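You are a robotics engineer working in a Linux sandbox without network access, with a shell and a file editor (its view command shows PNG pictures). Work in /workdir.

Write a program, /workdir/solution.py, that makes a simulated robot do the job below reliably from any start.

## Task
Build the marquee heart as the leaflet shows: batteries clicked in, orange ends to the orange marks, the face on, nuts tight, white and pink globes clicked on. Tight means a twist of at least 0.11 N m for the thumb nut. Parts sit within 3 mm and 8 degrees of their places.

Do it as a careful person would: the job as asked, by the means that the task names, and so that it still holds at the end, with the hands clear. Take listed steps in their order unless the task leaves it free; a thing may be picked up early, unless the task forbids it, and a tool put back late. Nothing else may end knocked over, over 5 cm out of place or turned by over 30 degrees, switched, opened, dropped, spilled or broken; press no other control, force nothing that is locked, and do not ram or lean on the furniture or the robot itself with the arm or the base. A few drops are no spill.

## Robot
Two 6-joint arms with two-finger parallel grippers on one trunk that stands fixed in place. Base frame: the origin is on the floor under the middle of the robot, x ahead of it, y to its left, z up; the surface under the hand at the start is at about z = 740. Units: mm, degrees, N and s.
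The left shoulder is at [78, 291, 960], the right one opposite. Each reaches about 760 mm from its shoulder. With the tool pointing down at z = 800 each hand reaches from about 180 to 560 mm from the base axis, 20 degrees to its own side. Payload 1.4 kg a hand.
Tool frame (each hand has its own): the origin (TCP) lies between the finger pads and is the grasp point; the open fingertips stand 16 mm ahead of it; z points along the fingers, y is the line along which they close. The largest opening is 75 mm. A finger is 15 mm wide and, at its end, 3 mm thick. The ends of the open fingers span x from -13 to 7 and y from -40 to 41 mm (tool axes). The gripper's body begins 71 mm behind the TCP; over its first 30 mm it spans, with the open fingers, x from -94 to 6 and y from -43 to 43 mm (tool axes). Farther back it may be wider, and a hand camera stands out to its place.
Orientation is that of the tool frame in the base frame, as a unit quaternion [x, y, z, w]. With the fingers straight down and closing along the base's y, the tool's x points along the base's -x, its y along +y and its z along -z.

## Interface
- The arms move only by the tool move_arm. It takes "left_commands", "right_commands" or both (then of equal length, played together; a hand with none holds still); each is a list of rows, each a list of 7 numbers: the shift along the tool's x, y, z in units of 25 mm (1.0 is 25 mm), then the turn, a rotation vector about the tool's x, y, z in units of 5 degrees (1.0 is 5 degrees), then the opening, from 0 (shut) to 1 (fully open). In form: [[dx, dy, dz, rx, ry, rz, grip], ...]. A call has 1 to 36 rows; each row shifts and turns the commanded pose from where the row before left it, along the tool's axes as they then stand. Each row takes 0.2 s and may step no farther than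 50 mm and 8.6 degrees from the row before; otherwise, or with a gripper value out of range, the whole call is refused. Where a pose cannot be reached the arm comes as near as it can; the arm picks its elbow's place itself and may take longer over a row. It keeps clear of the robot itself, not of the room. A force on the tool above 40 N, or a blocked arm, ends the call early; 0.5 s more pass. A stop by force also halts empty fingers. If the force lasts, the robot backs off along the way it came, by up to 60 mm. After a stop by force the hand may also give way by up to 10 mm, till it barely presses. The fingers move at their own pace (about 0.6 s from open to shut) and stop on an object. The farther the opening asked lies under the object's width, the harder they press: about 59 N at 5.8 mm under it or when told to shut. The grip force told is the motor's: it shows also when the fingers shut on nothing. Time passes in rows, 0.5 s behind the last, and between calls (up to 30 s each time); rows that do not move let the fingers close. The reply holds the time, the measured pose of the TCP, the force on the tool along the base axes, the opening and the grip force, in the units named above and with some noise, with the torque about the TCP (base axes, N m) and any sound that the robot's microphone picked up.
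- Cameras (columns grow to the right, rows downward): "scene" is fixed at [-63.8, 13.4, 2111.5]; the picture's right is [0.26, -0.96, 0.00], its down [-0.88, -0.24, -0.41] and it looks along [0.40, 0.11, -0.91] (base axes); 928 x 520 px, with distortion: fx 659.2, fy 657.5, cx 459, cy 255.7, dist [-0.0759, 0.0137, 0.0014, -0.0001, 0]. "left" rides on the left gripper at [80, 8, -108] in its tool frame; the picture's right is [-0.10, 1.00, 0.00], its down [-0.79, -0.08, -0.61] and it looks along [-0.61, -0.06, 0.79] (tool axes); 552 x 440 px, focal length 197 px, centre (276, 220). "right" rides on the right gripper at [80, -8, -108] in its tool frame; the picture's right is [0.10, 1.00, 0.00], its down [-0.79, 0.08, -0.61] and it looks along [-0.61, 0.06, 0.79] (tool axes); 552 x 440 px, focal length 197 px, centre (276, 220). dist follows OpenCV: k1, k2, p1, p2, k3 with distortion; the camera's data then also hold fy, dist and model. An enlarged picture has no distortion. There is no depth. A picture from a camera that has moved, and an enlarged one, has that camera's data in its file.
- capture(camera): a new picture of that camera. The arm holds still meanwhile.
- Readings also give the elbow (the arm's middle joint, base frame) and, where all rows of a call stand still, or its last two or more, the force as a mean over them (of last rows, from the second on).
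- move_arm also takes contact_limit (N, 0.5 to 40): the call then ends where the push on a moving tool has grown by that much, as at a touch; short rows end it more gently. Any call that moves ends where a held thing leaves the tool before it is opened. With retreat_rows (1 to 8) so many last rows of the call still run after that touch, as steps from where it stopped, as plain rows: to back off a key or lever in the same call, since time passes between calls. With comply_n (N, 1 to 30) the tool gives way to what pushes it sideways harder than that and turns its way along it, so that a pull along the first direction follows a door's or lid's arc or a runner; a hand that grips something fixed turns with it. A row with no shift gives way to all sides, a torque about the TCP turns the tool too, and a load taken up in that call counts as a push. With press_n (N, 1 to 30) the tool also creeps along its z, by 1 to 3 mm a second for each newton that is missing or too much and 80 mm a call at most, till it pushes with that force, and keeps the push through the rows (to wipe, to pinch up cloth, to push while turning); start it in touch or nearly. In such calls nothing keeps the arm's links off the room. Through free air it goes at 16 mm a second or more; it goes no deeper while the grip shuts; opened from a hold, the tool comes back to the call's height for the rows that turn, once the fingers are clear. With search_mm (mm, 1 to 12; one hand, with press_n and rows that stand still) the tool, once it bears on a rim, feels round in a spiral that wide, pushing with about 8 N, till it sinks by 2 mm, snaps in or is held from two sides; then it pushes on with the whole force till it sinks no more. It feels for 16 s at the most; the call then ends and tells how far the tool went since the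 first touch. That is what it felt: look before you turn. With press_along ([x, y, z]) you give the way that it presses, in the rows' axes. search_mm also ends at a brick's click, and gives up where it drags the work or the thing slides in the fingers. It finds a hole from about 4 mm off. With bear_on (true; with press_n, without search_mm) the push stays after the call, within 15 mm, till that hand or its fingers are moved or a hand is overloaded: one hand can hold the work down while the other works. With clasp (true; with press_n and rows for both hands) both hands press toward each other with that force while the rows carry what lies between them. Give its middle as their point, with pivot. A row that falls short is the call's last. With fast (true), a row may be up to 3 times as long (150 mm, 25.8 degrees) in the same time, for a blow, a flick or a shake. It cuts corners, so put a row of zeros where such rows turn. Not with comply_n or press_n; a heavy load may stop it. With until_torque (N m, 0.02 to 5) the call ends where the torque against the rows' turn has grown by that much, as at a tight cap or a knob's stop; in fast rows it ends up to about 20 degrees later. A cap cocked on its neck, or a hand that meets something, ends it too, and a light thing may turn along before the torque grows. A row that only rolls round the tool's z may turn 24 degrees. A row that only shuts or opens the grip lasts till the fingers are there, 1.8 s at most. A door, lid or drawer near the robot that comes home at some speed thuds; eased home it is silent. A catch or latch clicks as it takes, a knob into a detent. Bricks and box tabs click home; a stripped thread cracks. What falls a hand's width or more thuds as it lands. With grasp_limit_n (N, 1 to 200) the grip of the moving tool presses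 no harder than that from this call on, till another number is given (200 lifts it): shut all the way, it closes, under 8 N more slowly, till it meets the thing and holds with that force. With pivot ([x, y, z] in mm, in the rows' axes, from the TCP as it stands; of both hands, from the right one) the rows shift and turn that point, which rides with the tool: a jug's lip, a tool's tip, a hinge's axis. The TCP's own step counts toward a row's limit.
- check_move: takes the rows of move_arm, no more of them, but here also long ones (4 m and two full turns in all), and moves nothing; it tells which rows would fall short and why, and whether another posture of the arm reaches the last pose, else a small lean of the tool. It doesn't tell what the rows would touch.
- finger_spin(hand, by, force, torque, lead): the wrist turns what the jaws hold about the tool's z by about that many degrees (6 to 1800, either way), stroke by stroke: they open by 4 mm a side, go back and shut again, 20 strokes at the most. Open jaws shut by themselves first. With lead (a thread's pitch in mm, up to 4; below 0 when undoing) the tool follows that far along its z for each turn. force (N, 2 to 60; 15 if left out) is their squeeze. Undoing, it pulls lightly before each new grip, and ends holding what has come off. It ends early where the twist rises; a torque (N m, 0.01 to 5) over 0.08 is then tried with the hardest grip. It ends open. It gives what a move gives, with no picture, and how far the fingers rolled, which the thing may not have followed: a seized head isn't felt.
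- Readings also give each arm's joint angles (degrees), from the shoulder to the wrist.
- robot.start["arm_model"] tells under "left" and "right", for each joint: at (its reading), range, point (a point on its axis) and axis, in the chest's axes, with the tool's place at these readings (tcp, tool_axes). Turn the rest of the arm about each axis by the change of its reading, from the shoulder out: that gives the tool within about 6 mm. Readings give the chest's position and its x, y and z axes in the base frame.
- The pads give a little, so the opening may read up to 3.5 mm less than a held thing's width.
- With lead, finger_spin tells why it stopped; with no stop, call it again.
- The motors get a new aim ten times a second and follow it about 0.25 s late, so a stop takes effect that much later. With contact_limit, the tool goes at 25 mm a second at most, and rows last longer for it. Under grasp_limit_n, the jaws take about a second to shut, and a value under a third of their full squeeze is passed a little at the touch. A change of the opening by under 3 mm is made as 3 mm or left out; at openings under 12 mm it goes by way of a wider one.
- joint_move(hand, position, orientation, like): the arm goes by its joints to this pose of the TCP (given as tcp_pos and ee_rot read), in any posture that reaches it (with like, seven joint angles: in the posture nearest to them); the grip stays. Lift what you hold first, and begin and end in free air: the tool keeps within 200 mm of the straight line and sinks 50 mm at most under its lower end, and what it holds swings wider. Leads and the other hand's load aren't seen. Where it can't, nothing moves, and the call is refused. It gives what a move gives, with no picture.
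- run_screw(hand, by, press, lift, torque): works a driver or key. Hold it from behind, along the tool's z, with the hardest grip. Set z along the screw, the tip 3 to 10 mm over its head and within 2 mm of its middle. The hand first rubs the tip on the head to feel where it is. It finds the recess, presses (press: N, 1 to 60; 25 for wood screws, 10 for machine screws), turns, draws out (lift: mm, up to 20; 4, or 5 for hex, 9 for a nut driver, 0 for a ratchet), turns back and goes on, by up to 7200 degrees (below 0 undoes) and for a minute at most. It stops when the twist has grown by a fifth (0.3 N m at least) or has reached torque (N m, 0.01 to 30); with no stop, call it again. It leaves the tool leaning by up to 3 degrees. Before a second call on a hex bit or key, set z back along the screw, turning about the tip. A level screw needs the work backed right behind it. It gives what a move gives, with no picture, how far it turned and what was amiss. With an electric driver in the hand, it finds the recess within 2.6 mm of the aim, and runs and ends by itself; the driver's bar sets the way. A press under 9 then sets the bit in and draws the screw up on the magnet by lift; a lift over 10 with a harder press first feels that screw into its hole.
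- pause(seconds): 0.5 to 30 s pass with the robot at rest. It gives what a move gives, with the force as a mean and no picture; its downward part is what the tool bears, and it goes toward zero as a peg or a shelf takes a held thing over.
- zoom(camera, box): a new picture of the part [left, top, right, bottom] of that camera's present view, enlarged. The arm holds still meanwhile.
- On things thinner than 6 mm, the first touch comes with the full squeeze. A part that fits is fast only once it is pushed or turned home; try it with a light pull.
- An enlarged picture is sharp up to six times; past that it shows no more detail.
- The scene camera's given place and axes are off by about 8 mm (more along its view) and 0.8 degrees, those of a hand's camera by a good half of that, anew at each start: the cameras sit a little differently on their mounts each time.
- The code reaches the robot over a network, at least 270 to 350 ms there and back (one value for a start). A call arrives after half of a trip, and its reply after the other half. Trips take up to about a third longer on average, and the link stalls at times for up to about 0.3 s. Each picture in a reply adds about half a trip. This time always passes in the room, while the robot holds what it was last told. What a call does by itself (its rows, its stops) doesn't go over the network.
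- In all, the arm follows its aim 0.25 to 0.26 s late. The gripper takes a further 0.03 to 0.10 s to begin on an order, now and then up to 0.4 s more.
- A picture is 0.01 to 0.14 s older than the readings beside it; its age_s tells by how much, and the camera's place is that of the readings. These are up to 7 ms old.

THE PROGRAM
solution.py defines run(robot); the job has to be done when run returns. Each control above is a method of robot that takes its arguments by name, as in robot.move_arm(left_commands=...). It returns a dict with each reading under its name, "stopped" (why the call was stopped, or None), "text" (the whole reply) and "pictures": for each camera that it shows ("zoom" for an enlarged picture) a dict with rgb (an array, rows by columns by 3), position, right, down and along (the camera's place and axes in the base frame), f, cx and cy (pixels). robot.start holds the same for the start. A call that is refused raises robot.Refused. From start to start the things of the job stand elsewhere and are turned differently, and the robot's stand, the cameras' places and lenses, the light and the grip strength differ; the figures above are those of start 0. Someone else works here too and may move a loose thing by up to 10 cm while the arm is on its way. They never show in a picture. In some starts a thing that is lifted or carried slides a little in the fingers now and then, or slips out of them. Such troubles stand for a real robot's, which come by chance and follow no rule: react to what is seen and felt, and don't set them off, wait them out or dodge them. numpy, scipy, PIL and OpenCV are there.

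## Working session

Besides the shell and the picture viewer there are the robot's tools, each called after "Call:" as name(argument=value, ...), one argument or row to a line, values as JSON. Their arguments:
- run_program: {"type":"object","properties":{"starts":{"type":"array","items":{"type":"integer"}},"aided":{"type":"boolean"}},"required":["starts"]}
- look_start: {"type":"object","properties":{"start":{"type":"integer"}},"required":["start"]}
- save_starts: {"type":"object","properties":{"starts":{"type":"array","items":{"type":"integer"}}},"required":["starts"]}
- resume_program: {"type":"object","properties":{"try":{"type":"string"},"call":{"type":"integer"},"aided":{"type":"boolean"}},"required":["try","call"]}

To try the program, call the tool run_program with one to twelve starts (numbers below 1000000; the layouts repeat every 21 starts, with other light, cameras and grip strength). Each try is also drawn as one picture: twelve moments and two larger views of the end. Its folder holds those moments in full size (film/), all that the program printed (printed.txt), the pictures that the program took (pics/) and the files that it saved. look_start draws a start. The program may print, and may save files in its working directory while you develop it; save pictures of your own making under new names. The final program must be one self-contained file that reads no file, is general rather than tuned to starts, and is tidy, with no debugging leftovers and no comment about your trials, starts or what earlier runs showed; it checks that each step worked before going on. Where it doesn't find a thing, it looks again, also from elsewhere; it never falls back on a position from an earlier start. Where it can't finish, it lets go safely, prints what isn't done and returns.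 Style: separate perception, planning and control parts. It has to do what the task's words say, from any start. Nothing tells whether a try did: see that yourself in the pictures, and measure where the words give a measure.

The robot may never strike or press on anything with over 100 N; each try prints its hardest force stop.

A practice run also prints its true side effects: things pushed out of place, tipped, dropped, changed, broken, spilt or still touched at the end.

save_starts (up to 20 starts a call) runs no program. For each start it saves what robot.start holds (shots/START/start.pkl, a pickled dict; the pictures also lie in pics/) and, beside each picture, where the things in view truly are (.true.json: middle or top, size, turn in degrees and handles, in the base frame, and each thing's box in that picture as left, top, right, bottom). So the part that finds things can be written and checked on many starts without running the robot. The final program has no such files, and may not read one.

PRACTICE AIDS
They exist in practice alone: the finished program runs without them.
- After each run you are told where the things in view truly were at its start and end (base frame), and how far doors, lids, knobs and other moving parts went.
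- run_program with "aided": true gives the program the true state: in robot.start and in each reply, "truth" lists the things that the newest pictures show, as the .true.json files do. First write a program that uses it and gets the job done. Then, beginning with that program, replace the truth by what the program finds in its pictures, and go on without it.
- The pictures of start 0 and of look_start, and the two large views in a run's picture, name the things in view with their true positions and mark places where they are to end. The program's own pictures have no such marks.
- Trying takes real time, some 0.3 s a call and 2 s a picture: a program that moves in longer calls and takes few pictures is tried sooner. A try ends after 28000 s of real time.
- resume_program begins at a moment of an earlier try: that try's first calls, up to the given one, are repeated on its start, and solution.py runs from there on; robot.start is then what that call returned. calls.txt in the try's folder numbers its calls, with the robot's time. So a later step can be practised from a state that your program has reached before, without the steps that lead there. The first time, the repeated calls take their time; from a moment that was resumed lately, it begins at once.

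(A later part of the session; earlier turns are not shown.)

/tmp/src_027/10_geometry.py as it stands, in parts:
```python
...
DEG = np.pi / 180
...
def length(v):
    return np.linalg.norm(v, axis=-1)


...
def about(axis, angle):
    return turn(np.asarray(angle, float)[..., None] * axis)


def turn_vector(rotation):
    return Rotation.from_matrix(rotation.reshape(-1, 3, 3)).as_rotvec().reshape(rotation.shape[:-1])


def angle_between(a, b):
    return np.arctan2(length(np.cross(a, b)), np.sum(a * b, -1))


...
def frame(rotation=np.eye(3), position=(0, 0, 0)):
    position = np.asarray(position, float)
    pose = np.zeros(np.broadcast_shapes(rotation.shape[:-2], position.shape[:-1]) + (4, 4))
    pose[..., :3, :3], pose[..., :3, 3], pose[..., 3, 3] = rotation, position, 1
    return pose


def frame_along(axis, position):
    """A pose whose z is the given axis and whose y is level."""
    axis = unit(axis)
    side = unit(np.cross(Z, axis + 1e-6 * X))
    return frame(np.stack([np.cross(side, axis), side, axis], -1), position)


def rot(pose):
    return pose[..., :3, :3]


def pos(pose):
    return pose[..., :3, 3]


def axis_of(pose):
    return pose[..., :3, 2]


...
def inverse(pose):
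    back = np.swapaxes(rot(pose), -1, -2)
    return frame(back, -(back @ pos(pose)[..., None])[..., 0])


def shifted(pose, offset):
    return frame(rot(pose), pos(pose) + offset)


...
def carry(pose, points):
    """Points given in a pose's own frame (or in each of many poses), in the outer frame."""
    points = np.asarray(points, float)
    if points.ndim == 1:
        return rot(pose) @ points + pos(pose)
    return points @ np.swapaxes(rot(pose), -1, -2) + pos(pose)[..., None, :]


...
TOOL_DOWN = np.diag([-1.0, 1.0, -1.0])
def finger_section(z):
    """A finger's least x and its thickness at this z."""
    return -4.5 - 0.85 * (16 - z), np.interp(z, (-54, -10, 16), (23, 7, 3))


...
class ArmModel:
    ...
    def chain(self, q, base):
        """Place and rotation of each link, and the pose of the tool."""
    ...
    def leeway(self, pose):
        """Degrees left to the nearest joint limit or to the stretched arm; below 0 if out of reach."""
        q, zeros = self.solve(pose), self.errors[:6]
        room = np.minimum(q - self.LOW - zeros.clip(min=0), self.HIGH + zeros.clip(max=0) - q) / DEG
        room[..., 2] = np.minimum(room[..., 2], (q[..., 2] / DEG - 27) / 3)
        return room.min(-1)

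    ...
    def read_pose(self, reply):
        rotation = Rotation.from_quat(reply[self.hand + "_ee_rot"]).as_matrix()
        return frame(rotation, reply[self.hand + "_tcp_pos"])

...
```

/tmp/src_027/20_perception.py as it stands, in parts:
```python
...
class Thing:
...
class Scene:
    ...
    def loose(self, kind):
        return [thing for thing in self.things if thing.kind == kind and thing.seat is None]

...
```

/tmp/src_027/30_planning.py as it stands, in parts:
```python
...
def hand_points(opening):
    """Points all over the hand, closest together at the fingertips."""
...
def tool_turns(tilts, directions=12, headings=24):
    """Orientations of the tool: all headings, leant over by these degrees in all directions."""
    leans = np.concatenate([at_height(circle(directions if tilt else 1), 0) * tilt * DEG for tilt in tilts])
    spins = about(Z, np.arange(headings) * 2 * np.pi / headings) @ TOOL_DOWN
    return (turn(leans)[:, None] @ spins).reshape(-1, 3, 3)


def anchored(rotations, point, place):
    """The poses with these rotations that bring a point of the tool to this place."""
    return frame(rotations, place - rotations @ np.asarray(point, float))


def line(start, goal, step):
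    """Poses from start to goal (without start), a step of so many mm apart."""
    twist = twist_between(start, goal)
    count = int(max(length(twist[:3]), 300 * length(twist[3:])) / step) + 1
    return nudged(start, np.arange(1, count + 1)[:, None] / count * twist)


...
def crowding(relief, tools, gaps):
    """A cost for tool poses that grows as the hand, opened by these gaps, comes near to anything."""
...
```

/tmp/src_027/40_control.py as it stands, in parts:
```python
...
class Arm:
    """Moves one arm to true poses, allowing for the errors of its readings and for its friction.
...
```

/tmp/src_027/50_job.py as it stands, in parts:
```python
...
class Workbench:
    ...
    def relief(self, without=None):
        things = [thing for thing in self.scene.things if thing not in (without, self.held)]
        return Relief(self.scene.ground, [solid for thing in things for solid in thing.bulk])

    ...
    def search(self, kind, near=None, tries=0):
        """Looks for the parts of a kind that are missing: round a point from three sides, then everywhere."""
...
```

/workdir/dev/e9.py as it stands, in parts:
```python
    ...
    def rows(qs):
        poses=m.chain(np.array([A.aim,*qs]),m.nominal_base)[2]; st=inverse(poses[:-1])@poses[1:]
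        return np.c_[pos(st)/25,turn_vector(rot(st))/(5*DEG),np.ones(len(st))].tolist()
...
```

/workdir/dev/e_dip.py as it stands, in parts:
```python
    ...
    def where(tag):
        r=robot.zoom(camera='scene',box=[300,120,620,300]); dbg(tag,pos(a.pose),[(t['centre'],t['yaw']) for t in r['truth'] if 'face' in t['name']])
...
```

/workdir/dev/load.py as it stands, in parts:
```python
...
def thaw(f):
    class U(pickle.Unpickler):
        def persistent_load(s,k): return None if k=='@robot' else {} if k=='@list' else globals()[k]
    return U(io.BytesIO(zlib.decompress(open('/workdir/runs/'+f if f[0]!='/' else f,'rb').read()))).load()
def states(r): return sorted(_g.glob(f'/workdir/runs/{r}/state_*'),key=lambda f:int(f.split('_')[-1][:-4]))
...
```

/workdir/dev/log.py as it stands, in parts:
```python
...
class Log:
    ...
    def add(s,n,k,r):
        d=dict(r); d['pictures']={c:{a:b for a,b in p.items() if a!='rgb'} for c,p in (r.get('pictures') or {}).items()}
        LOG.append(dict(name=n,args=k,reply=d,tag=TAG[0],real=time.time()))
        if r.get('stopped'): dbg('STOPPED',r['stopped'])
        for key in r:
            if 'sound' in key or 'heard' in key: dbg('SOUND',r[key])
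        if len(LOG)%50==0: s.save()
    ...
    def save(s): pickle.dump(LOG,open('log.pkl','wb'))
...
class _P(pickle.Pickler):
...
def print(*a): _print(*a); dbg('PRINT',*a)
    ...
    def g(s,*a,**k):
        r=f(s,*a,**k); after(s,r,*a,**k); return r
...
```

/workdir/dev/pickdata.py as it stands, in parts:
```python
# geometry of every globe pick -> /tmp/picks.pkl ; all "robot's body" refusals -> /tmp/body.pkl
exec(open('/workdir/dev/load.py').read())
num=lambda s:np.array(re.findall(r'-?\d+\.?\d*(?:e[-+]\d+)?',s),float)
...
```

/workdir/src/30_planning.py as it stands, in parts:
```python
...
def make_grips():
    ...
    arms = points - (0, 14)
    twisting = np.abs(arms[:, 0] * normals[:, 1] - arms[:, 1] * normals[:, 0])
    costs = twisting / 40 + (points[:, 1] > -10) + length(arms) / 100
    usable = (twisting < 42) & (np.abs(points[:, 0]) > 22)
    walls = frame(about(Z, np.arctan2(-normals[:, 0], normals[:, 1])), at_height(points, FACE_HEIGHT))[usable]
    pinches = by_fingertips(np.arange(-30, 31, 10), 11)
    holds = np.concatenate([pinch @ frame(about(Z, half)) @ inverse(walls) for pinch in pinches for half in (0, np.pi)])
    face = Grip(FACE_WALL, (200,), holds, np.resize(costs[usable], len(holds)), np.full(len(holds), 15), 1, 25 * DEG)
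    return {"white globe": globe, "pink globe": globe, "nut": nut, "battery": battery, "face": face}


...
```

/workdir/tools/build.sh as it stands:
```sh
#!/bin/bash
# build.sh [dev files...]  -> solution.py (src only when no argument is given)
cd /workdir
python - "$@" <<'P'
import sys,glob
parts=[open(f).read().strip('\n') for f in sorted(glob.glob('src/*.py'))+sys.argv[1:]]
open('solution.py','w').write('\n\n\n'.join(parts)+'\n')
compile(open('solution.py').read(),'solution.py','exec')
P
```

View /tmp/m.png

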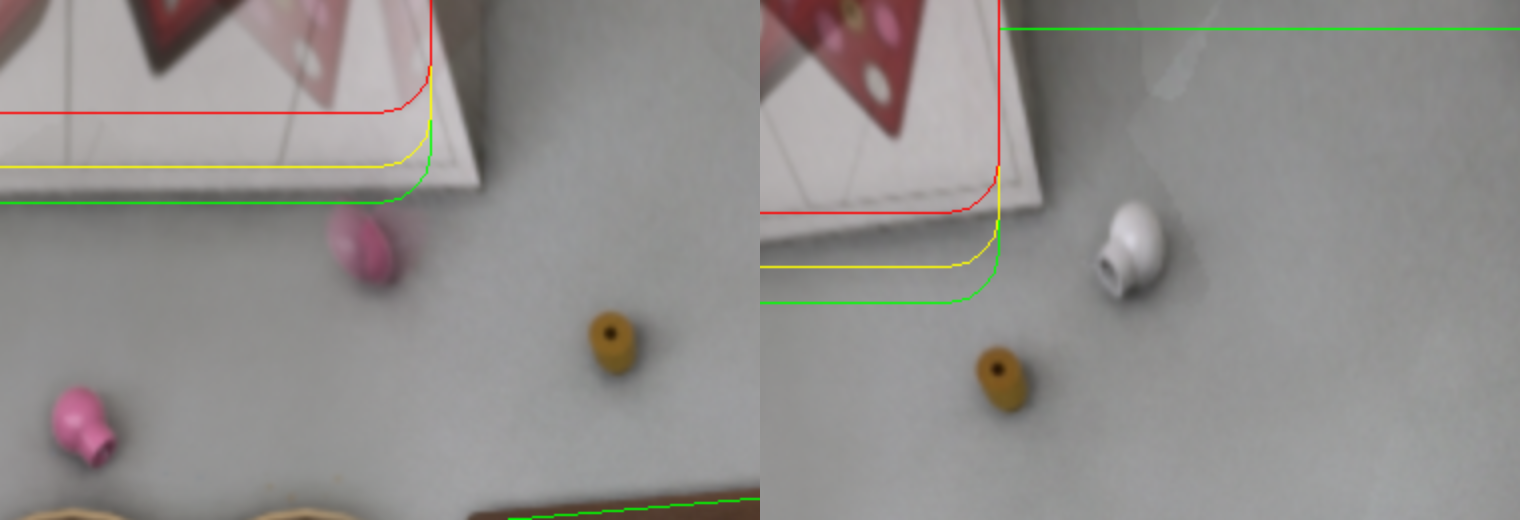

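```bash
cd /workdir && cat > /tmp/t30.py <<'EOF'
exec(open('/workdir/dev/load.py').read())
def span(holds,points,margin):
    x,y,z=np.moveaxis(carry(holds,points),-1,0)
    met=(z<16+margin)&(x<6+margin)&(x>finger_section(z)[0]-margin)
    return np.stack([np.where(met,y,0).min(-1),np.where(met,y,0).max(-1)],-1)
for r,kind,c,a in(('027_start633','pink globe',(698.3,40,751.7),(-.91,-.3,.28)),('027_start633','pink globe',(716.5,12.5,751.7),(-.95,-.14,.28)),('027_start630','white globe',(756.3,-123.4,753),(.75,-.66,-.02))):
    j=thaw(states(r)[0]); S=j.scene; g=min(S.loose(kind),key=lambda t:length(t.centre-c)); g.pose=frame_along(a,c); relief=j.relief(g)
    turns=tool_turns(range(30,66,2),90,60); turns=turns[abs(turns[:,2,1])<.6]
    tools=np.concatenate([anchored(turns,p,g.centre) for p in product((-3,1),[0],(8.5,11.5,14))])
    lee=np.array([np.minimum(m.leeway(tools),m.leeway(shifted(tools,50*Z))+1) for m in j.models]); live=(lee>0).any(0); tools,lee=tools[live],lee[:,live]
    pts=np.concatenate(Thing(kind,frame()).solids); H=inverse(tools)@g.pose; sp=span(H,pts,0); unsure=np.ptp(span(H,pts,1.5),axis=1)-np.ptp(span(H,pts,-1.5),axis=1)
    tools=tools@frame(position=np.outer(sp.mean(1),Y)); gaps=np.where(np.ptp(span(H,pts,1.5),axis=1)>28,44,35)
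    cr=crowding(relief,tools,gaps); ok=np.isfinite(cr); print(r,c,[pos(m.base).round() for m in j.models],len(tools),ok.sum())
    head=np.degrees(np.arctan2(tools[:,1,2],tools[:,0,2])).round()
    for h in sorted(set(head[ok])):
        k=np.flatnonzero(ok&(head==h)); cost=cr[k]+4/lee[:,k].max(0).clip(.3)+3*abs(tools[k,2,1])+3*(H[k,2,3]>12)+.5*unsure[k]; i=k[np.argmin(cost)]
        print(' head',h,len(k),'LR'[lee[:,i].argmax()],f"lee {lee[:,i].max():.1f} tilt {angle_between(axis_of(tools[i]),-Z)/DEG:.0f} cant {tools[i,2,1]:.2f} xup {tools[i,2,0]:.1f} crowd {cr[i]:.1f} hold",pos(H[i]),axis_of(H[i]),sp[i].round(1),f'unsure {unsure[i]:.1f} cost {cost.min():.1f}')
EOF
OMP_NUM_THREADS=1 python /tmp/t30.py
```

```text
027_start633 (698.3, 40, 751.7) [array([ 60., 302., 958.]), array([  60., -302.,  961.])] 16574 71
 head -46.0 4 L lee 1.7 tilt 54 cant -0.06 xup -0.8 crowd 1.2 hold [ 1.  -0.  11.5] [ 0.08 -0.86 -0.5 ] [-12.5  20.8] unsure 0.0 cost 3.6
 head -42.0 16 L lee 3.3 tilt 54 cant -0.00 xup -0.8 crowd 1.2 hold [1.  0.  8.5] [ 0.05 -0.83 -0.55] [-12.6  20.7] unsure 0.0 cost 2.4
 head -38.0 20 L lee 2.7 tilt 52 cant 0.05 xup -0.8 crowd 1.9 hold [1.  0.  8.5] [ 0.05 -0.8  -0.59] [-12.6  20.4] unsure 0.0 cost 3.5
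 head -34.0 17 L lee 4.3 tilt 52 cant 0.03 xup -0.8 crowd 1.2 hold [ 1.  -0.  11.5] [ 0.11 -0.76 -0.64] [-12.5  12.5] unsure 0.0 cost 2.2
 head -30.0 5 L lee 6.3 tilt 52 cant 0.24 xup -0.7 crowd 2.1 hold [ 1.  0. 14.] [-0.06 -0.73 -0.68] [-12.6  12.6] unsure 0.0 cost 6.5
 head -26.0 3 L lee 6.2 tilt 52 cant 0.22 xup -0.8 crowd 1.4 hold [ 1.  0. 14.] [ 0.01 -0.7  -0.71] [-12.6  12.6] unsure 0.0 cost 5.7
 head 2.0 2 L lee 3.2 tilt 52 cant -0.22 xup -0.8 crowd 1.4 hold [ 1.  0. 14.] [ 0.41 -0.16 -0.9 ] [-12.6  12.6] unsure 0.0 cost 6.3
 head 6.0 4 L lee 2.9 tilt 54 cant -0.17 xup -0.8 crowd 1.2 hold [ 1.  0. 14.] [ 0.36 -0.13 -0.92] [-12.6  12.6] unsure 0.0 cost 6.0
027_start633 (716.5, 12.5, 751.7) [array([ 60., 302., 958.]), array([  60., -302.,  961.])] 6047 0
027_start630 (756.3, -123.4, 753) [array([ 44., 299., 962.]), array([  76., -299.,  959.])] 8971 64
 head -6.0 1 R lee 1.0 tilt 52 cant 0.32 xup -0.7 crowd 2.1 hold [ 1.  0. 14.] [-0.68 -0.33  0.65] [-12.6  12.6] unsure 0.0 cost 10.1
 head -2.0 2 R lee 1.7 tilt 52 cant 0.30 xup -0.7 crowd 1.0 hold [ 1.  0. 14.] [-0.66 -0.42  0.62] [-12.6  12.6] unsure 0.0 cost 7.2
 head 2.0 5 R lee 3.0 tilt 52 cant 0.35 xup -0.7 crowd 2.1 hold [ 1. -0. 14.] [-0.69 -0.43  0.59] [-12.6  12.6] unsure 0.0 cost 7.5
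 head 6.0 7 R lee 3.0 tilt 52 cant 0.32 xup -0.7 crowd 2.1 hold [ 1. -0. 14.] [-0.67 -0.51  0.55] [-12.5  12.5] unsure 0.0 cost 7.4
 head 10.0 9 R lee 1.4 tilt 52 cant 0.05 xup -0.8 crowd 1.1 hold [ 1. -0. 14.] [-0.42 -0.75  0.5 ] [-12.5  19.9] unsure 0.1 cost 7.1
 head 14.0 11 R lee 1.5 tilt 52 cant -0.05 xup -0.8 crowd 1.1 hold [ 1.  0. 14.] [-0.28 -0.84  0.46] [-12.6  20.7] unsure 0.0 cost 6.9
 head 18.0 10 R lee 1.3 tilt 52 cant -0.00 xup -0.8 crowd 0.7 hold [ 1.  0. 14.] [-0.3  -0.86  0.41] [-12.6  20.8] unsure 0.0 cost 6.7
 head 22.0 7 R lee 1.9 tilt 52 cant -0.19 xup -0.8 crowd 1.4 hold [ 1.  0. 14.] [-0.04 -0.93  0.37] [-12.6  21. ] unsure 0.0 cost 7.0
 head 26.0 4 R lee 0.9 tilt 52 cant -0.14 xup -0.8 crowd 1.2 hold [ 1.  0. 14.] [-0.06 -0.95  0.32] [-12.6  21. ] unsure 0.3 cost 9.2
 head 30.0 5 R lee 2.2 tilt 54 cant -0.17 xup -0.8 crowd 2.5 hold [ 1.   0.  11.5] [ 0.03 -0.96  0.27] [-12.6  20.9] unsure 0.0 cost 4.8
 head 34.0 2 R lee 2.1 tilt 54 cant -0.20 xup -0.8 crowd 1.0 hold [ 1.  0. 14.] [ 0.11 -0.97  0.22] [-12.5  20.8] unsure 2.8 cost 7.8
 head 38.0 1 R lee 0.8 tilt 54 cant -0.22 xup -0.8 crowd 2.1 hold [ 1.  0. 14.] [ 0.18 -0.97  0.16] [-12.5  20.8] unsure 1.7 cost 11.6
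```

```bash
cd /workdir && cat > /tmp/t31.py <<'EOF'
exec(open('/workdir/dev/load.py').read())
from collections import Counter
B,OK=pickle.load(open('/tmp/body.pkl','rb'))
print(Counter((b['r'][-3:],re.sub(r'[\d.]+','',b['why'][0].split('(')[1].split(';')[0])[:70]) for b in B))
m=thaw(states('027_start641')[0]).models[0]
def pts(b):
    pl,ro,T=m.chain(b['q'],b['base']); P=carry(T,hand_points(round(b['open']/10)*10)); P=np.r_[P,pl[3:]]; return P*(1,1 if b['h']=='left' else -1,1),T,pl
print(len(hand_points(35)),{tuple(pos(b['base']).round()) for b in OK})
seen=set(); BP=[]
for b in B:
    k=(b['r'],*np.degrees(b['q']).round(-1))
    if 'body' in b['why'][0] and k not in seen:
        seen.add(k); P,T,pl=pts(b); BP.append(P); i=np.argmin(P[:,0]); d=length((P-pos(b['base'])*(1,1 if b['h']=='left' else -1,1))[:,:2])
        print(b['r'][-3:],b['n'],b['h'][0],np.degrees(b['q']).round(),'tcp',pos(T).round(),'minx',P[i].round(),'near base',d.min().round(),P[d.argmin()].round(),'wrist',pl[3].round(),pl[4].round())
A=np.concatenate([p[p[:,0]<260] for p in (pts(b)[0] for b in OK)]); A=A[A[:,2]<1100]
im=np.zeros((560,1200,3),np.uint8)
def plot(P,c):
    for i,(lo,hi) in enumerate(((700,830),(830,880),(880,930),(930,1000))):
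        Q=P[(P[:,2]>=lo)&(P[:,2]<hi)&(P[:,0]<280)&(P[:,0]>0)&(P[:,1]>-20)&(P[:,1]<535)].astype(int); im[Q[:,1]+20,Q[:,0]+300*i]=c
plot(A,(0,160,0))
for P in BP: plot(P,(255,60,60))
for i in range(4):
    cv2.polylines(im,[np.array([(160,-20),(160,190),(105,260),(105,360),(0,400)])+(300*i,20)],False,(255,255,0)); cv2.line(im,(300*i,0),(300*i,560),(90,90,255))
Image.fromarray(im).save('/tmp/m.png')
EOF
OMP_NUM_THREADS=1 python /tmp/t31.py
```

```text
Counter({('641', "row : the arm would meet the robot's body"): 106, ('643', "row : the arm would meet the robot's body"): 28, ('219', "row : the arm would meet the robot's body"): 3, ('326', "row : the arm would meet the robot's body"): 3, ('321', "row : the arm would meet the robot's body"): 1, ('330', "row : the arm would meet the robot's body"): 1, ('333', 'row : joint  at its end '): 1, ('526', "row : the arm would meet the robot's body"): 1, ('540', "row : the arm would meet the robot's body"): 1, ('541', "row : the arm can't take that pose from this posture"): 1, ('542', "row : the arm can't take that pose from this posture"): 1, ('636', "row : the arm would meet the robot's body"): 1, ('650', "row : the arm would meet the robot's body"): 1})
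1348 {(np.float64(60.0), np.float64(-300.0), np.float64(960.0)), (np.float64(60.0), np.float64(300.0), np.float64(960.0))}
219 307 r [ 17.  13. 145.  10.  -3.  17.] tcp [ 284. -228.  767.] minx [157. 250. 862.] near base 109.0 [157. 250. 862.] wrist [ 278. -235. 1011.] [ 292. -231.  939.]
321 158 l [-64.  38.  92.  57.   2.  14.] tcp [222.   5. 822.] minx [176.  -5. 886.] near base 246.0 [182.  86. 954.] wrist [ 239.  -67. 1055.] [235. -58. 981.]
326 180 r [  9.  12. 147.  12.  -2.  11.] tcp [ 274. -264.  769.] minx [150. 281. 869.] near base 92.0 [150. 281. 869.] wrist [ 276. -266. 1013.] [ 289. -264.  940.]
330 866 l [-56.   4. 139.   6. -11.  14.] tcp [221.  24. 835.] minx [158. 164. 882.] near base 168.0 [158. 164. 882.] wrist [ 191.  106. 1063.] [212.  75. 999.]
526 1095 r [62. 47. 79. 33. -5. 25.] tcp [284. 141. 802.] minx [163. -69. 880.] near base 358.0 [190. -34. 876.] wrist [ 267.   97. 1042.] [279. 120. 973.]
540 1051 l [-63.  39.  92.  60.   2.  13.] tcp [220.  18. 821.] minx [176.   3. 885.] near base 242.0 [180.  90. 959.] wrist [ 245.  -67. 1049.] [239. -55. 976.]
636 153 l [-65.  29. 102.  48.   1.  24.] tcp [218.   5. 833.] minx [169.  12. 927.] near base 233.0 [192. 108. 953.] wrist [ 216.  -39. 1073.] [216. -39. 999.]
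641 345 r [ -7.   1. 153.   8.   1.  -8.] tcp [ 283. -330.  791.] minx [145. 309. 869.] near base 85.0 [145. 309. 869.] wrist [ 246. -322. 1032.] [ 270. -325.  962.]
641 940 r [-17.  -1. 155.   6. -10.  23.] tcp [ 271. -377.  791.] minx [151. 297. 862.] near base 91.0 [151. 297. 862.] wrist [ 231. -351. 1031.] [ 256. -358.  962.]
643 1064 r [ 20. -20. 162.  -4.  -5.   2.] tcp [ 304. -225.  844.] minx [146. 245. 861.] near base 99.0 [158. 287. 863.] wrist [ 179. -256. 1051.] [ 226. -239.  996.]
643 1121 r [ 21. -19. 162.  -6.  -6.   2.] tcp [ 306. -221.  843.] minx [148. 241. 859.] near base 102.0 [160. 283. 861.] wrist [ 180. -253. 1049.] [ 227. -235.  995.]
650 80 l [  75.  -11.  158.   16.  -47. -109.] tcp [259. 466. 901.] minx [ 51. 431. 965.] near base 130.0 [ 72. 429. 989.] wrist [  99.  448. 1046.] [104. 469. 975.]
```

View /tmp/m.png

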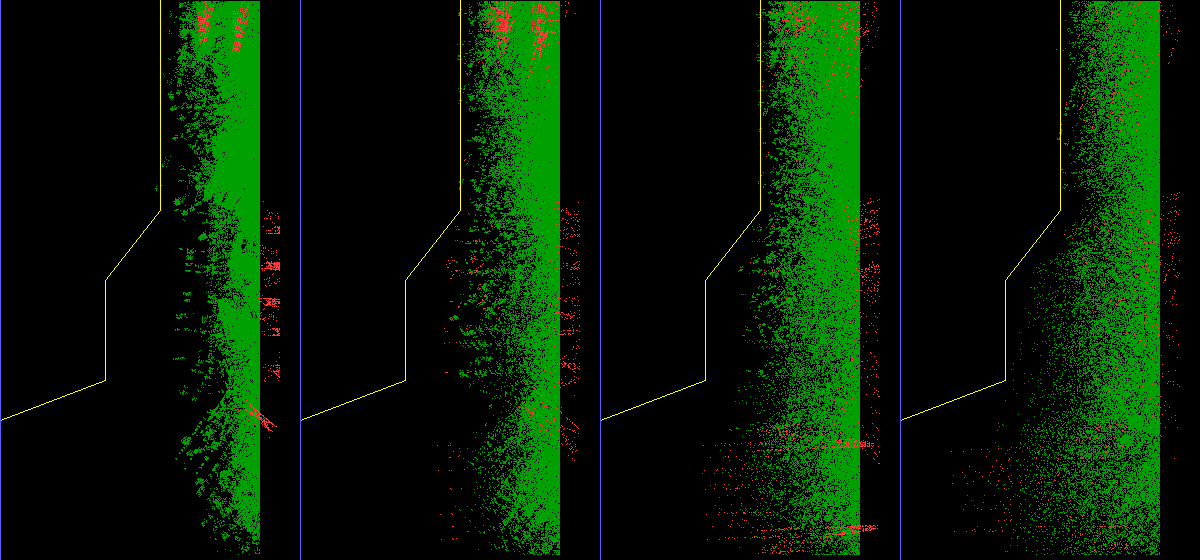

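```bash
cd /workdir && cat > dev/e30.py <<'EOF'
def main(robot):
    arm=Arm(robot,'right'); here=arm.model.read_pose(robot.start); out=[]
    def sweep(R,p,step):
        poses=np.array([here]+[frame(R,np.array(p)+k*np.array(step)) for k in range(36)])
        st=inverse(poses[:-1])@poses[1:]; rows=np.c_[pos(st)/25,turn_vector(rot(st))/(5*DEG),np.full(36,.5)]
        try: r=robot.check_move(right_commands=rows.tolist()); out.append((poses[1:],r['text']))
        except robot.Refused as e: out.append((poses[1:],'REFUSED '+str(e)))
    for y in range(-120,-481,-30):
        for tilt in(0,20,40):
            R=about(Y,-tilt*DEG)@TOOL_DOWN
            if R[0,0]<0: R=R@about(Z,np.pi)
            sweep(R,(300+1.2*tilt,y,760),(-3,0,0))
    for y in(-220,-300,-360):
        for x,tilt in((260,20),(280,20),(290,40),(310,40)):
            R=about(Y,-tilt*DEG)@TOOL_DOWN
            if R[0,0]<0: R=R@about(Z,np.pi)
            sweep(R,(x,y,900),(0,0,-4))
    pickle.dump(out,open('sweeps.pkl','wb')); print(here.round(2),out[20][1][:900])
EOF
python - <<'EOF'
exec(open('/workdir/dev/load.py').read())
B,OK=pickle.load(open('/tmp/body.pkl','rb')); m=thaw(states('027_start641')[0]).models[0]
for b in B:
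    if (b['r'][-3:],b['n']) in (('641',345),('641',940),('643',1064),('219',307)): print(m.chain(b['q'],b['base'])[2][:3].round(2).tolist())
EOF
```

```text
[[-0.98, 0.01, 0.21, 283.67], [0.01, 1.0, 0.01, -228.05], [-0.21, 0.02, -0.98, 766.78]]
[[-0.95, -0.02, 0.33, 282.59], [-0.03, 1.0, -0.03, -330.5], [-0.33, -0.03, -0.94, 790.98]]
[[-0.69, 0.66, 0.28, 271.16], [0.61, 0.75, -0.27, -376.61], [-0.39, -0.02, -0.92, 791.4]]
[[-0.7, -0.27, 0.66, 304.25], [-0.23, 0.96, 0.15, -224.6], [-0.67, -0.04, -0.74, 843.68]]
```

```bash
cd /workdir && python - <<'EOF'
s=open('dev/e30.py').read().replace("            if R[0,0]<0: R=R@about(Z,np.pi)\n","")
s=s.replace("range(-120,-481,-30)","(0,*range(-120,-481,-30))")
open('dev/e30.py','w').write(s)
EOF
tools/build.sh dev/log.py dev/e30.py
```

```text
(no output)
```

Call:
run_program(
  starts=[641],
  aided=true,
)

```text
start 641: the program ran to its end; ended at 16 s after 54 calls; force stops 0; side effects: none; picture: runs/028_start641/film.png
truly, at the start (base frame, mm): heart back box middle [391.0, 27.0, 758.0], turned -88.0 degrees; red heart face middle [476.0, 320.0, 749.0], turned 78.0 degrees; white globe middle [538.0, -78.0, 752.0], turned -119.0 degrees; pink globe middle [433.0, -403.0, 752.0], turned 59.0 degrees; white globe middle [381.0, -334.0, 754.0], turned -146.0 degrees; pink globe middle [582.0, -439.0, 752.0], turned 37.0 degrees; white globe middle [658.0, -234.0, 752.0], turned -87.0 degrees; pink globe middle [489.0, -389.0, 752.0], turned -1.0 degrees; white globe middle [281.0, -381.0, 752.0], turned 136.0 degrees; pink globe middle [598.0, -221.0, 752.0], turned 63.0 degrees; white globe middle [603.0, 84.0, 752.0], turned 55.0 degrees; pink globe middle [456.0, -321.0, 760.0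], turned 84.0 degrees; white globe middle [560.0, -5.0, 752.0], turned 180.0 degrees; pink globe middle [375.0, -415.0, 752.0], turned 39.0 degrees; battery middle [336.0, -131.0, 755.0], turned 0.0 degrees; battery middle [336.0, -175.0, 755.0], turned 0.0 degrees
truly, at the end (base frame, mm): heart back box middle [391.0, 27.0, 758.0], turned -88.0 degrees; red heart face middle [476.0, 320.0, 749.0], turned 78.0 degrees; white globe middle [538.0, -78.0, 752.0], turned -119.0 degrees; pink globe middle [433.0, -403.0, 752.0], turned 59.0 degrees; white globe middle [381.0, -334.0, 754.0], turned -146.0 degrees; pink globe middle [582.0, -439.0, 752.0], turned 37.0 degrees; white globe middle [658.0, -234.0, 752.0], turned -87.0 degrees; pink globe middle [489.0, -389.0, 752.0], turned -1.0 degrees; white globe middle [281.0, -381.0, 752.0], turned 136.0 degrees; pink globe middle [598.0, -221.0, 752.0], turned 63.0 degrees; white globe middle [603.0, 84.0, 752.0], turned 55.0 degrees; pink globe middle [456.0, -321.0, 760.0], turned 84.0 degrees; white globe middle [560.0, -5.0, 752.0], turned 180.0 degrees; pink globe middle [375.0, -415.0, 752.0], turned 39.0 degrees; battery middle [336.0, -131.0, 755.0], turned 0.0 degrees; battery middle [336.0, -175.0, 755.0], turned 0.0 degrees
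[[  -1.     -0.01    0.01  293.5 ]
 [  -0.01    1.      0.01 -356.8 ]
 [  -0.01    0.01   -1.    958.1 ]
 [   0.      0.      0.      1.  ]] right hand would fall short: row 12, 13, 14, 15, 16, 17, 18, 19, 20, 21, 22, 23, 24, 25, 26, 27, 28, 29, 30, 31, 32, 33, 34, 35, 36 (row 12: the arm would meet the robot's body; short by 5.0 mm and 0.0 degrees; no clear posture reaches the last pose from here)
```

```bash
cd /workdir && cat > /tmp/t32.py <<'EOF'
exec(open('/workdir/dev/load.py').read())
for poses,t in pickle.load(open('/workdir/runs/028_start641/sweeps.pkl','rb')):
    m=re.search(r'\(row (\d+): ([^;]*);',t)
    if not m: print(pos(poses[0]),t[:60]); continue
    k=int(m[1])-1; T=poses[k]; P=carry(T,hand_points(37)); i=P[:,0].argmin()
    print(pos(poses[0]),f"tilt {angle_between(axis_of(T),-Z)/DEG:.0f} row {k} tcp",pos(T),'minx',P[i].round(),'cam',carry(T,(84,-8,-117)).round(),m[2][-12:])
EOF
python /tmp/t32.py
```

```text
[300.   0. 760.] every row is in reach
[324.   0. 760.] tilt 20 row 9 tcp [297.   0. 760.] minx [158. -22. 837.] cam [178.  -8. 841.] robot's body
[348.   0. 760.] tilt 40 row 11 tcp [315.   0. 760.] minx [158. -22. 785.] cam [175.  -8. 796.] robot's body
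[ 300. -120.  760.] every row is in reach
[ 324. -120.  760.] tilt 20 row 9 tcp [ 297. -120.  760.] minx [ 158. -142.  837.] cam [ 178. -128.  841.] robot's body
[ 348. -120.  760.] tilt 40 row 11 tcp [ 315. -120.  760.] minx [ 158. -142.  785.] cam [ 175. -128.  796.] robot's body
[ 300. -150.  760.] every row is in reach
[ 324. -150.  760.] tilt 20 row 9 tcp [ 297. -150.  760.] minx [ 158. -172.  837.] cam [ 178. -158.  841.] robot's body
[ 348. -150.  760.] tilt 40 row 11 tcp [ 315. -150.  760.] minx [ 158. -172.  785.] cam [ 175. -158.  796.] robot's body
[ 300. -180.  760.] every row is in reach
[ 324. -180.  760.] tilt 20 row 9 tcp [ 297. -180.  760.] minx [ 158. -202.  837.] cam [ 178. -188.  841.] robot's body
[ 348. -180.  760.] tilt 40 row 11 tcp [ 315. -180.  760.] minx [ 158. -202.  785.] cam [ 175. -188.  796.] robot's body
[ 300. -210.  760.] every row is in reach
[ 324. -210.  760.] tilt 20 row 9 tcp [ 297. -210.  760.] minx [ 158. -232.  837.] cam [ 178. -218.  841.] robot's body
[ 348. -210.  760.] tilt 40 row 11 tcp [ 315. -210.  760.] minx [ 158. -232.  785.] cam [ 175. -218.  796.] robot's body
[ 300. -240.  760.] tilt 0 row 34 tcp [ 198. -240.  760.] minx [  94. -262.  880.] cam [ 114. -248.  877.] robot's body
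[ 324. -240.  760.] tilt 20 row 9 tcp [ 297. -240.  760.] minx [ 158. -262.  837.] cam [ 178. -248.  841.] robot's body
[ 348. -240.  760.] tilt 40 row 11 tcp [ 315. -240.  760.] minx [ 158. -262.  785.] cam [ 175. -248.  796.] robot's body
[ 300. -270.  760.] tilt 0 row 33 tcp [ 201. -270.  760.] minx [  97. -292.  880.] cam [ 117. -278.  877.] robot's body
[ 324. -270.  760.] tilt 20 row 9 tcp [ 297. -270.  760.] minx [ 158. -292.  837.] cam [ 178. -278.  841.] robot's body
[ 348. -270.  760.] tilt 40 row 11 tcp [ 315. -270.  760.] minx [ 158. -292.  785.] cam [ 175. -278.  796.] robot's body
[ 300. -300.  760.] tilt 0 row 33 tcp [ 201. -300.  760.] minx [  97. -322.  880.] cam [ 117. -308.  877.] robot's body
[ 324. -300.  760.] tilt 20 row 9 tcp [ 297. -300.  760.] minx [ 158. -322.  837.] cam [ 178. -308.  841.] robot's body
[ 348. -300.  760.] tilt 40 row 11 tcp [ 315. -300.  760.] minx [ 158. -322.  785.] cam [ 175. -308.  796.] robot's body
[ 300. -330.  760.] tilt 0 row 33 tcp [ 201. -330.  760.] minx [  97. -352.  880.] cam [ 117. -338.  877.] robot's body
[ 324. -330.  760.] tilt 20 row 9 tcp [ 297. -330.  760.] minx [ 158. -352.  837.] cam [ 178. -338.  841.] robot's body
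[ 348. -330.  760.] tilt 40 row 11 tcp [ 315. -330.  760.] minx [ 158. -352.  785.] cam [ 175. -338.  796.] robot's body
[ 300. -360.  760.] tilt 0 row 35 tcp [ 195. -360.  760.] minx [  91. -382.  880.] cam [ 111. -368.  877.] robot's body
[ 324. -360.  760.] tilt 20 row 9 tcp [ 297. -360.  760.] minx [ 158. -382.  837.] cam [ 178. -368.  841.] robot's body
[ 348. -360.  760.] tilt 40 row 11 tcp [ 315. -360.  760.] minx [ 158. -382.  785.] cam [ 175. -368.  796.] robot's body
[ 300. -390.  760.] every row is in reach
[ 324. -390.  760.] tilt 20 row 9 tcp [ 297. -390.  760.] minx [ 158. -412.  837.] cam [ 178. -398.  841.] robot's body
[ 348. -390.  760.] tilt 40 row 11 tcp [ 315. -390.  760.] minx [ 158. -412.  785.] cam [ 175. -398.  796.] robot's body
[ 300. -420.  760.] every row is in reach
[ 324. -420.  760.] tilt 20 row 9 tcp [ 297. -420.  760.] minx [ 158. -442.  837.] cam [ 178. -428.  841.] robot's body
[ 348. -420.  760.] tilt 40 row 11 tcp [ 315. -420.  760.] minx [ 158. -442.  785.] cam [ 175. -428.  796.] robot's body
[ 300. -450.  760.] every row is in reach
[ 324. -450.  760.] every row is in reach
[ 348. -450.  760.] every row is in reach
[ 300. -480.  760.] every row is in reach
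[ 324. -480.  760.] every row is in reach
[ 348. -480.  760.] every row is in reach
[ 260. -220.  900.] tilt 20 row 28 tcp [ 260. -220.  788.] minx [ 121. -242.  865.] cam [ 141. -228.  869.] robot's body
[ 280. -220.  900.] tilt 20 row 28 tcp [ 280. -220.  788.] minx [ 141. -242.  865.] cam [ 161. -228.  869.] robot's body
[ 290. -220.  900.] tilt 40 row 17 tcp [ 290. -220.  832.] minx [ 133. -242.  857.] cam [ 150. -228.  868.] robot's body
[ 310. -220.  900.] tilt 40 row 18 tcp [ 310. -220.  828.] minx [ 153. -242.  853.] cam [ 170. -228.  864.] robot's body
[ 260. -300.  900.] tilt 20 row 2 tcp [ 260. -300.  892.] minx [ 121. -322.  969.] cam [ 141. -308.  973.] robot's body
[ 280. -300.  900.] tilt 20 row 28 tcp [ 280. -300.  788.] minx [ 141. -322.  865.] cam [ 161. -308.  869.] robot's body
[ 290. -300.  900.] tilt 40 row 17 tcp [ 290. -300.  832.] minx [ 133. -322.  857.] cam [ 150. -308.  868.] robot's body
[ 310. -300.  900.] tilt 40 row 18 tcp [ 310. -300.  828.] minx [ 153. -322.  853.] cam [ 170. -308.  864.] robot's body
[ 260. -360.  900.] tilt 20 row 28 tcp [ 260. -360.  788.] minx [ 121. -382.  865.] cam [ 141. -368.  869.] robot's body
[ 280. -360.  900.] tilt 20 row 28 tcp [ 280. -360.  788.] minx [ 141. -382.  865.] cam [ 161. -368.  869.] robot's body
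[ 290. -360.  900.] tilt 40 row 17 tcp [ 290. -360.  832.] minx [ 133. -382.  857.] cam [ 150. -368.  868.] robot's body
[ 310. -360.  900.] tilt 40 row 18 tcp [ 310. -360.  828.] minx [ 153. -382.  853.] cam [ 170. -368.  864.] robot's body
```

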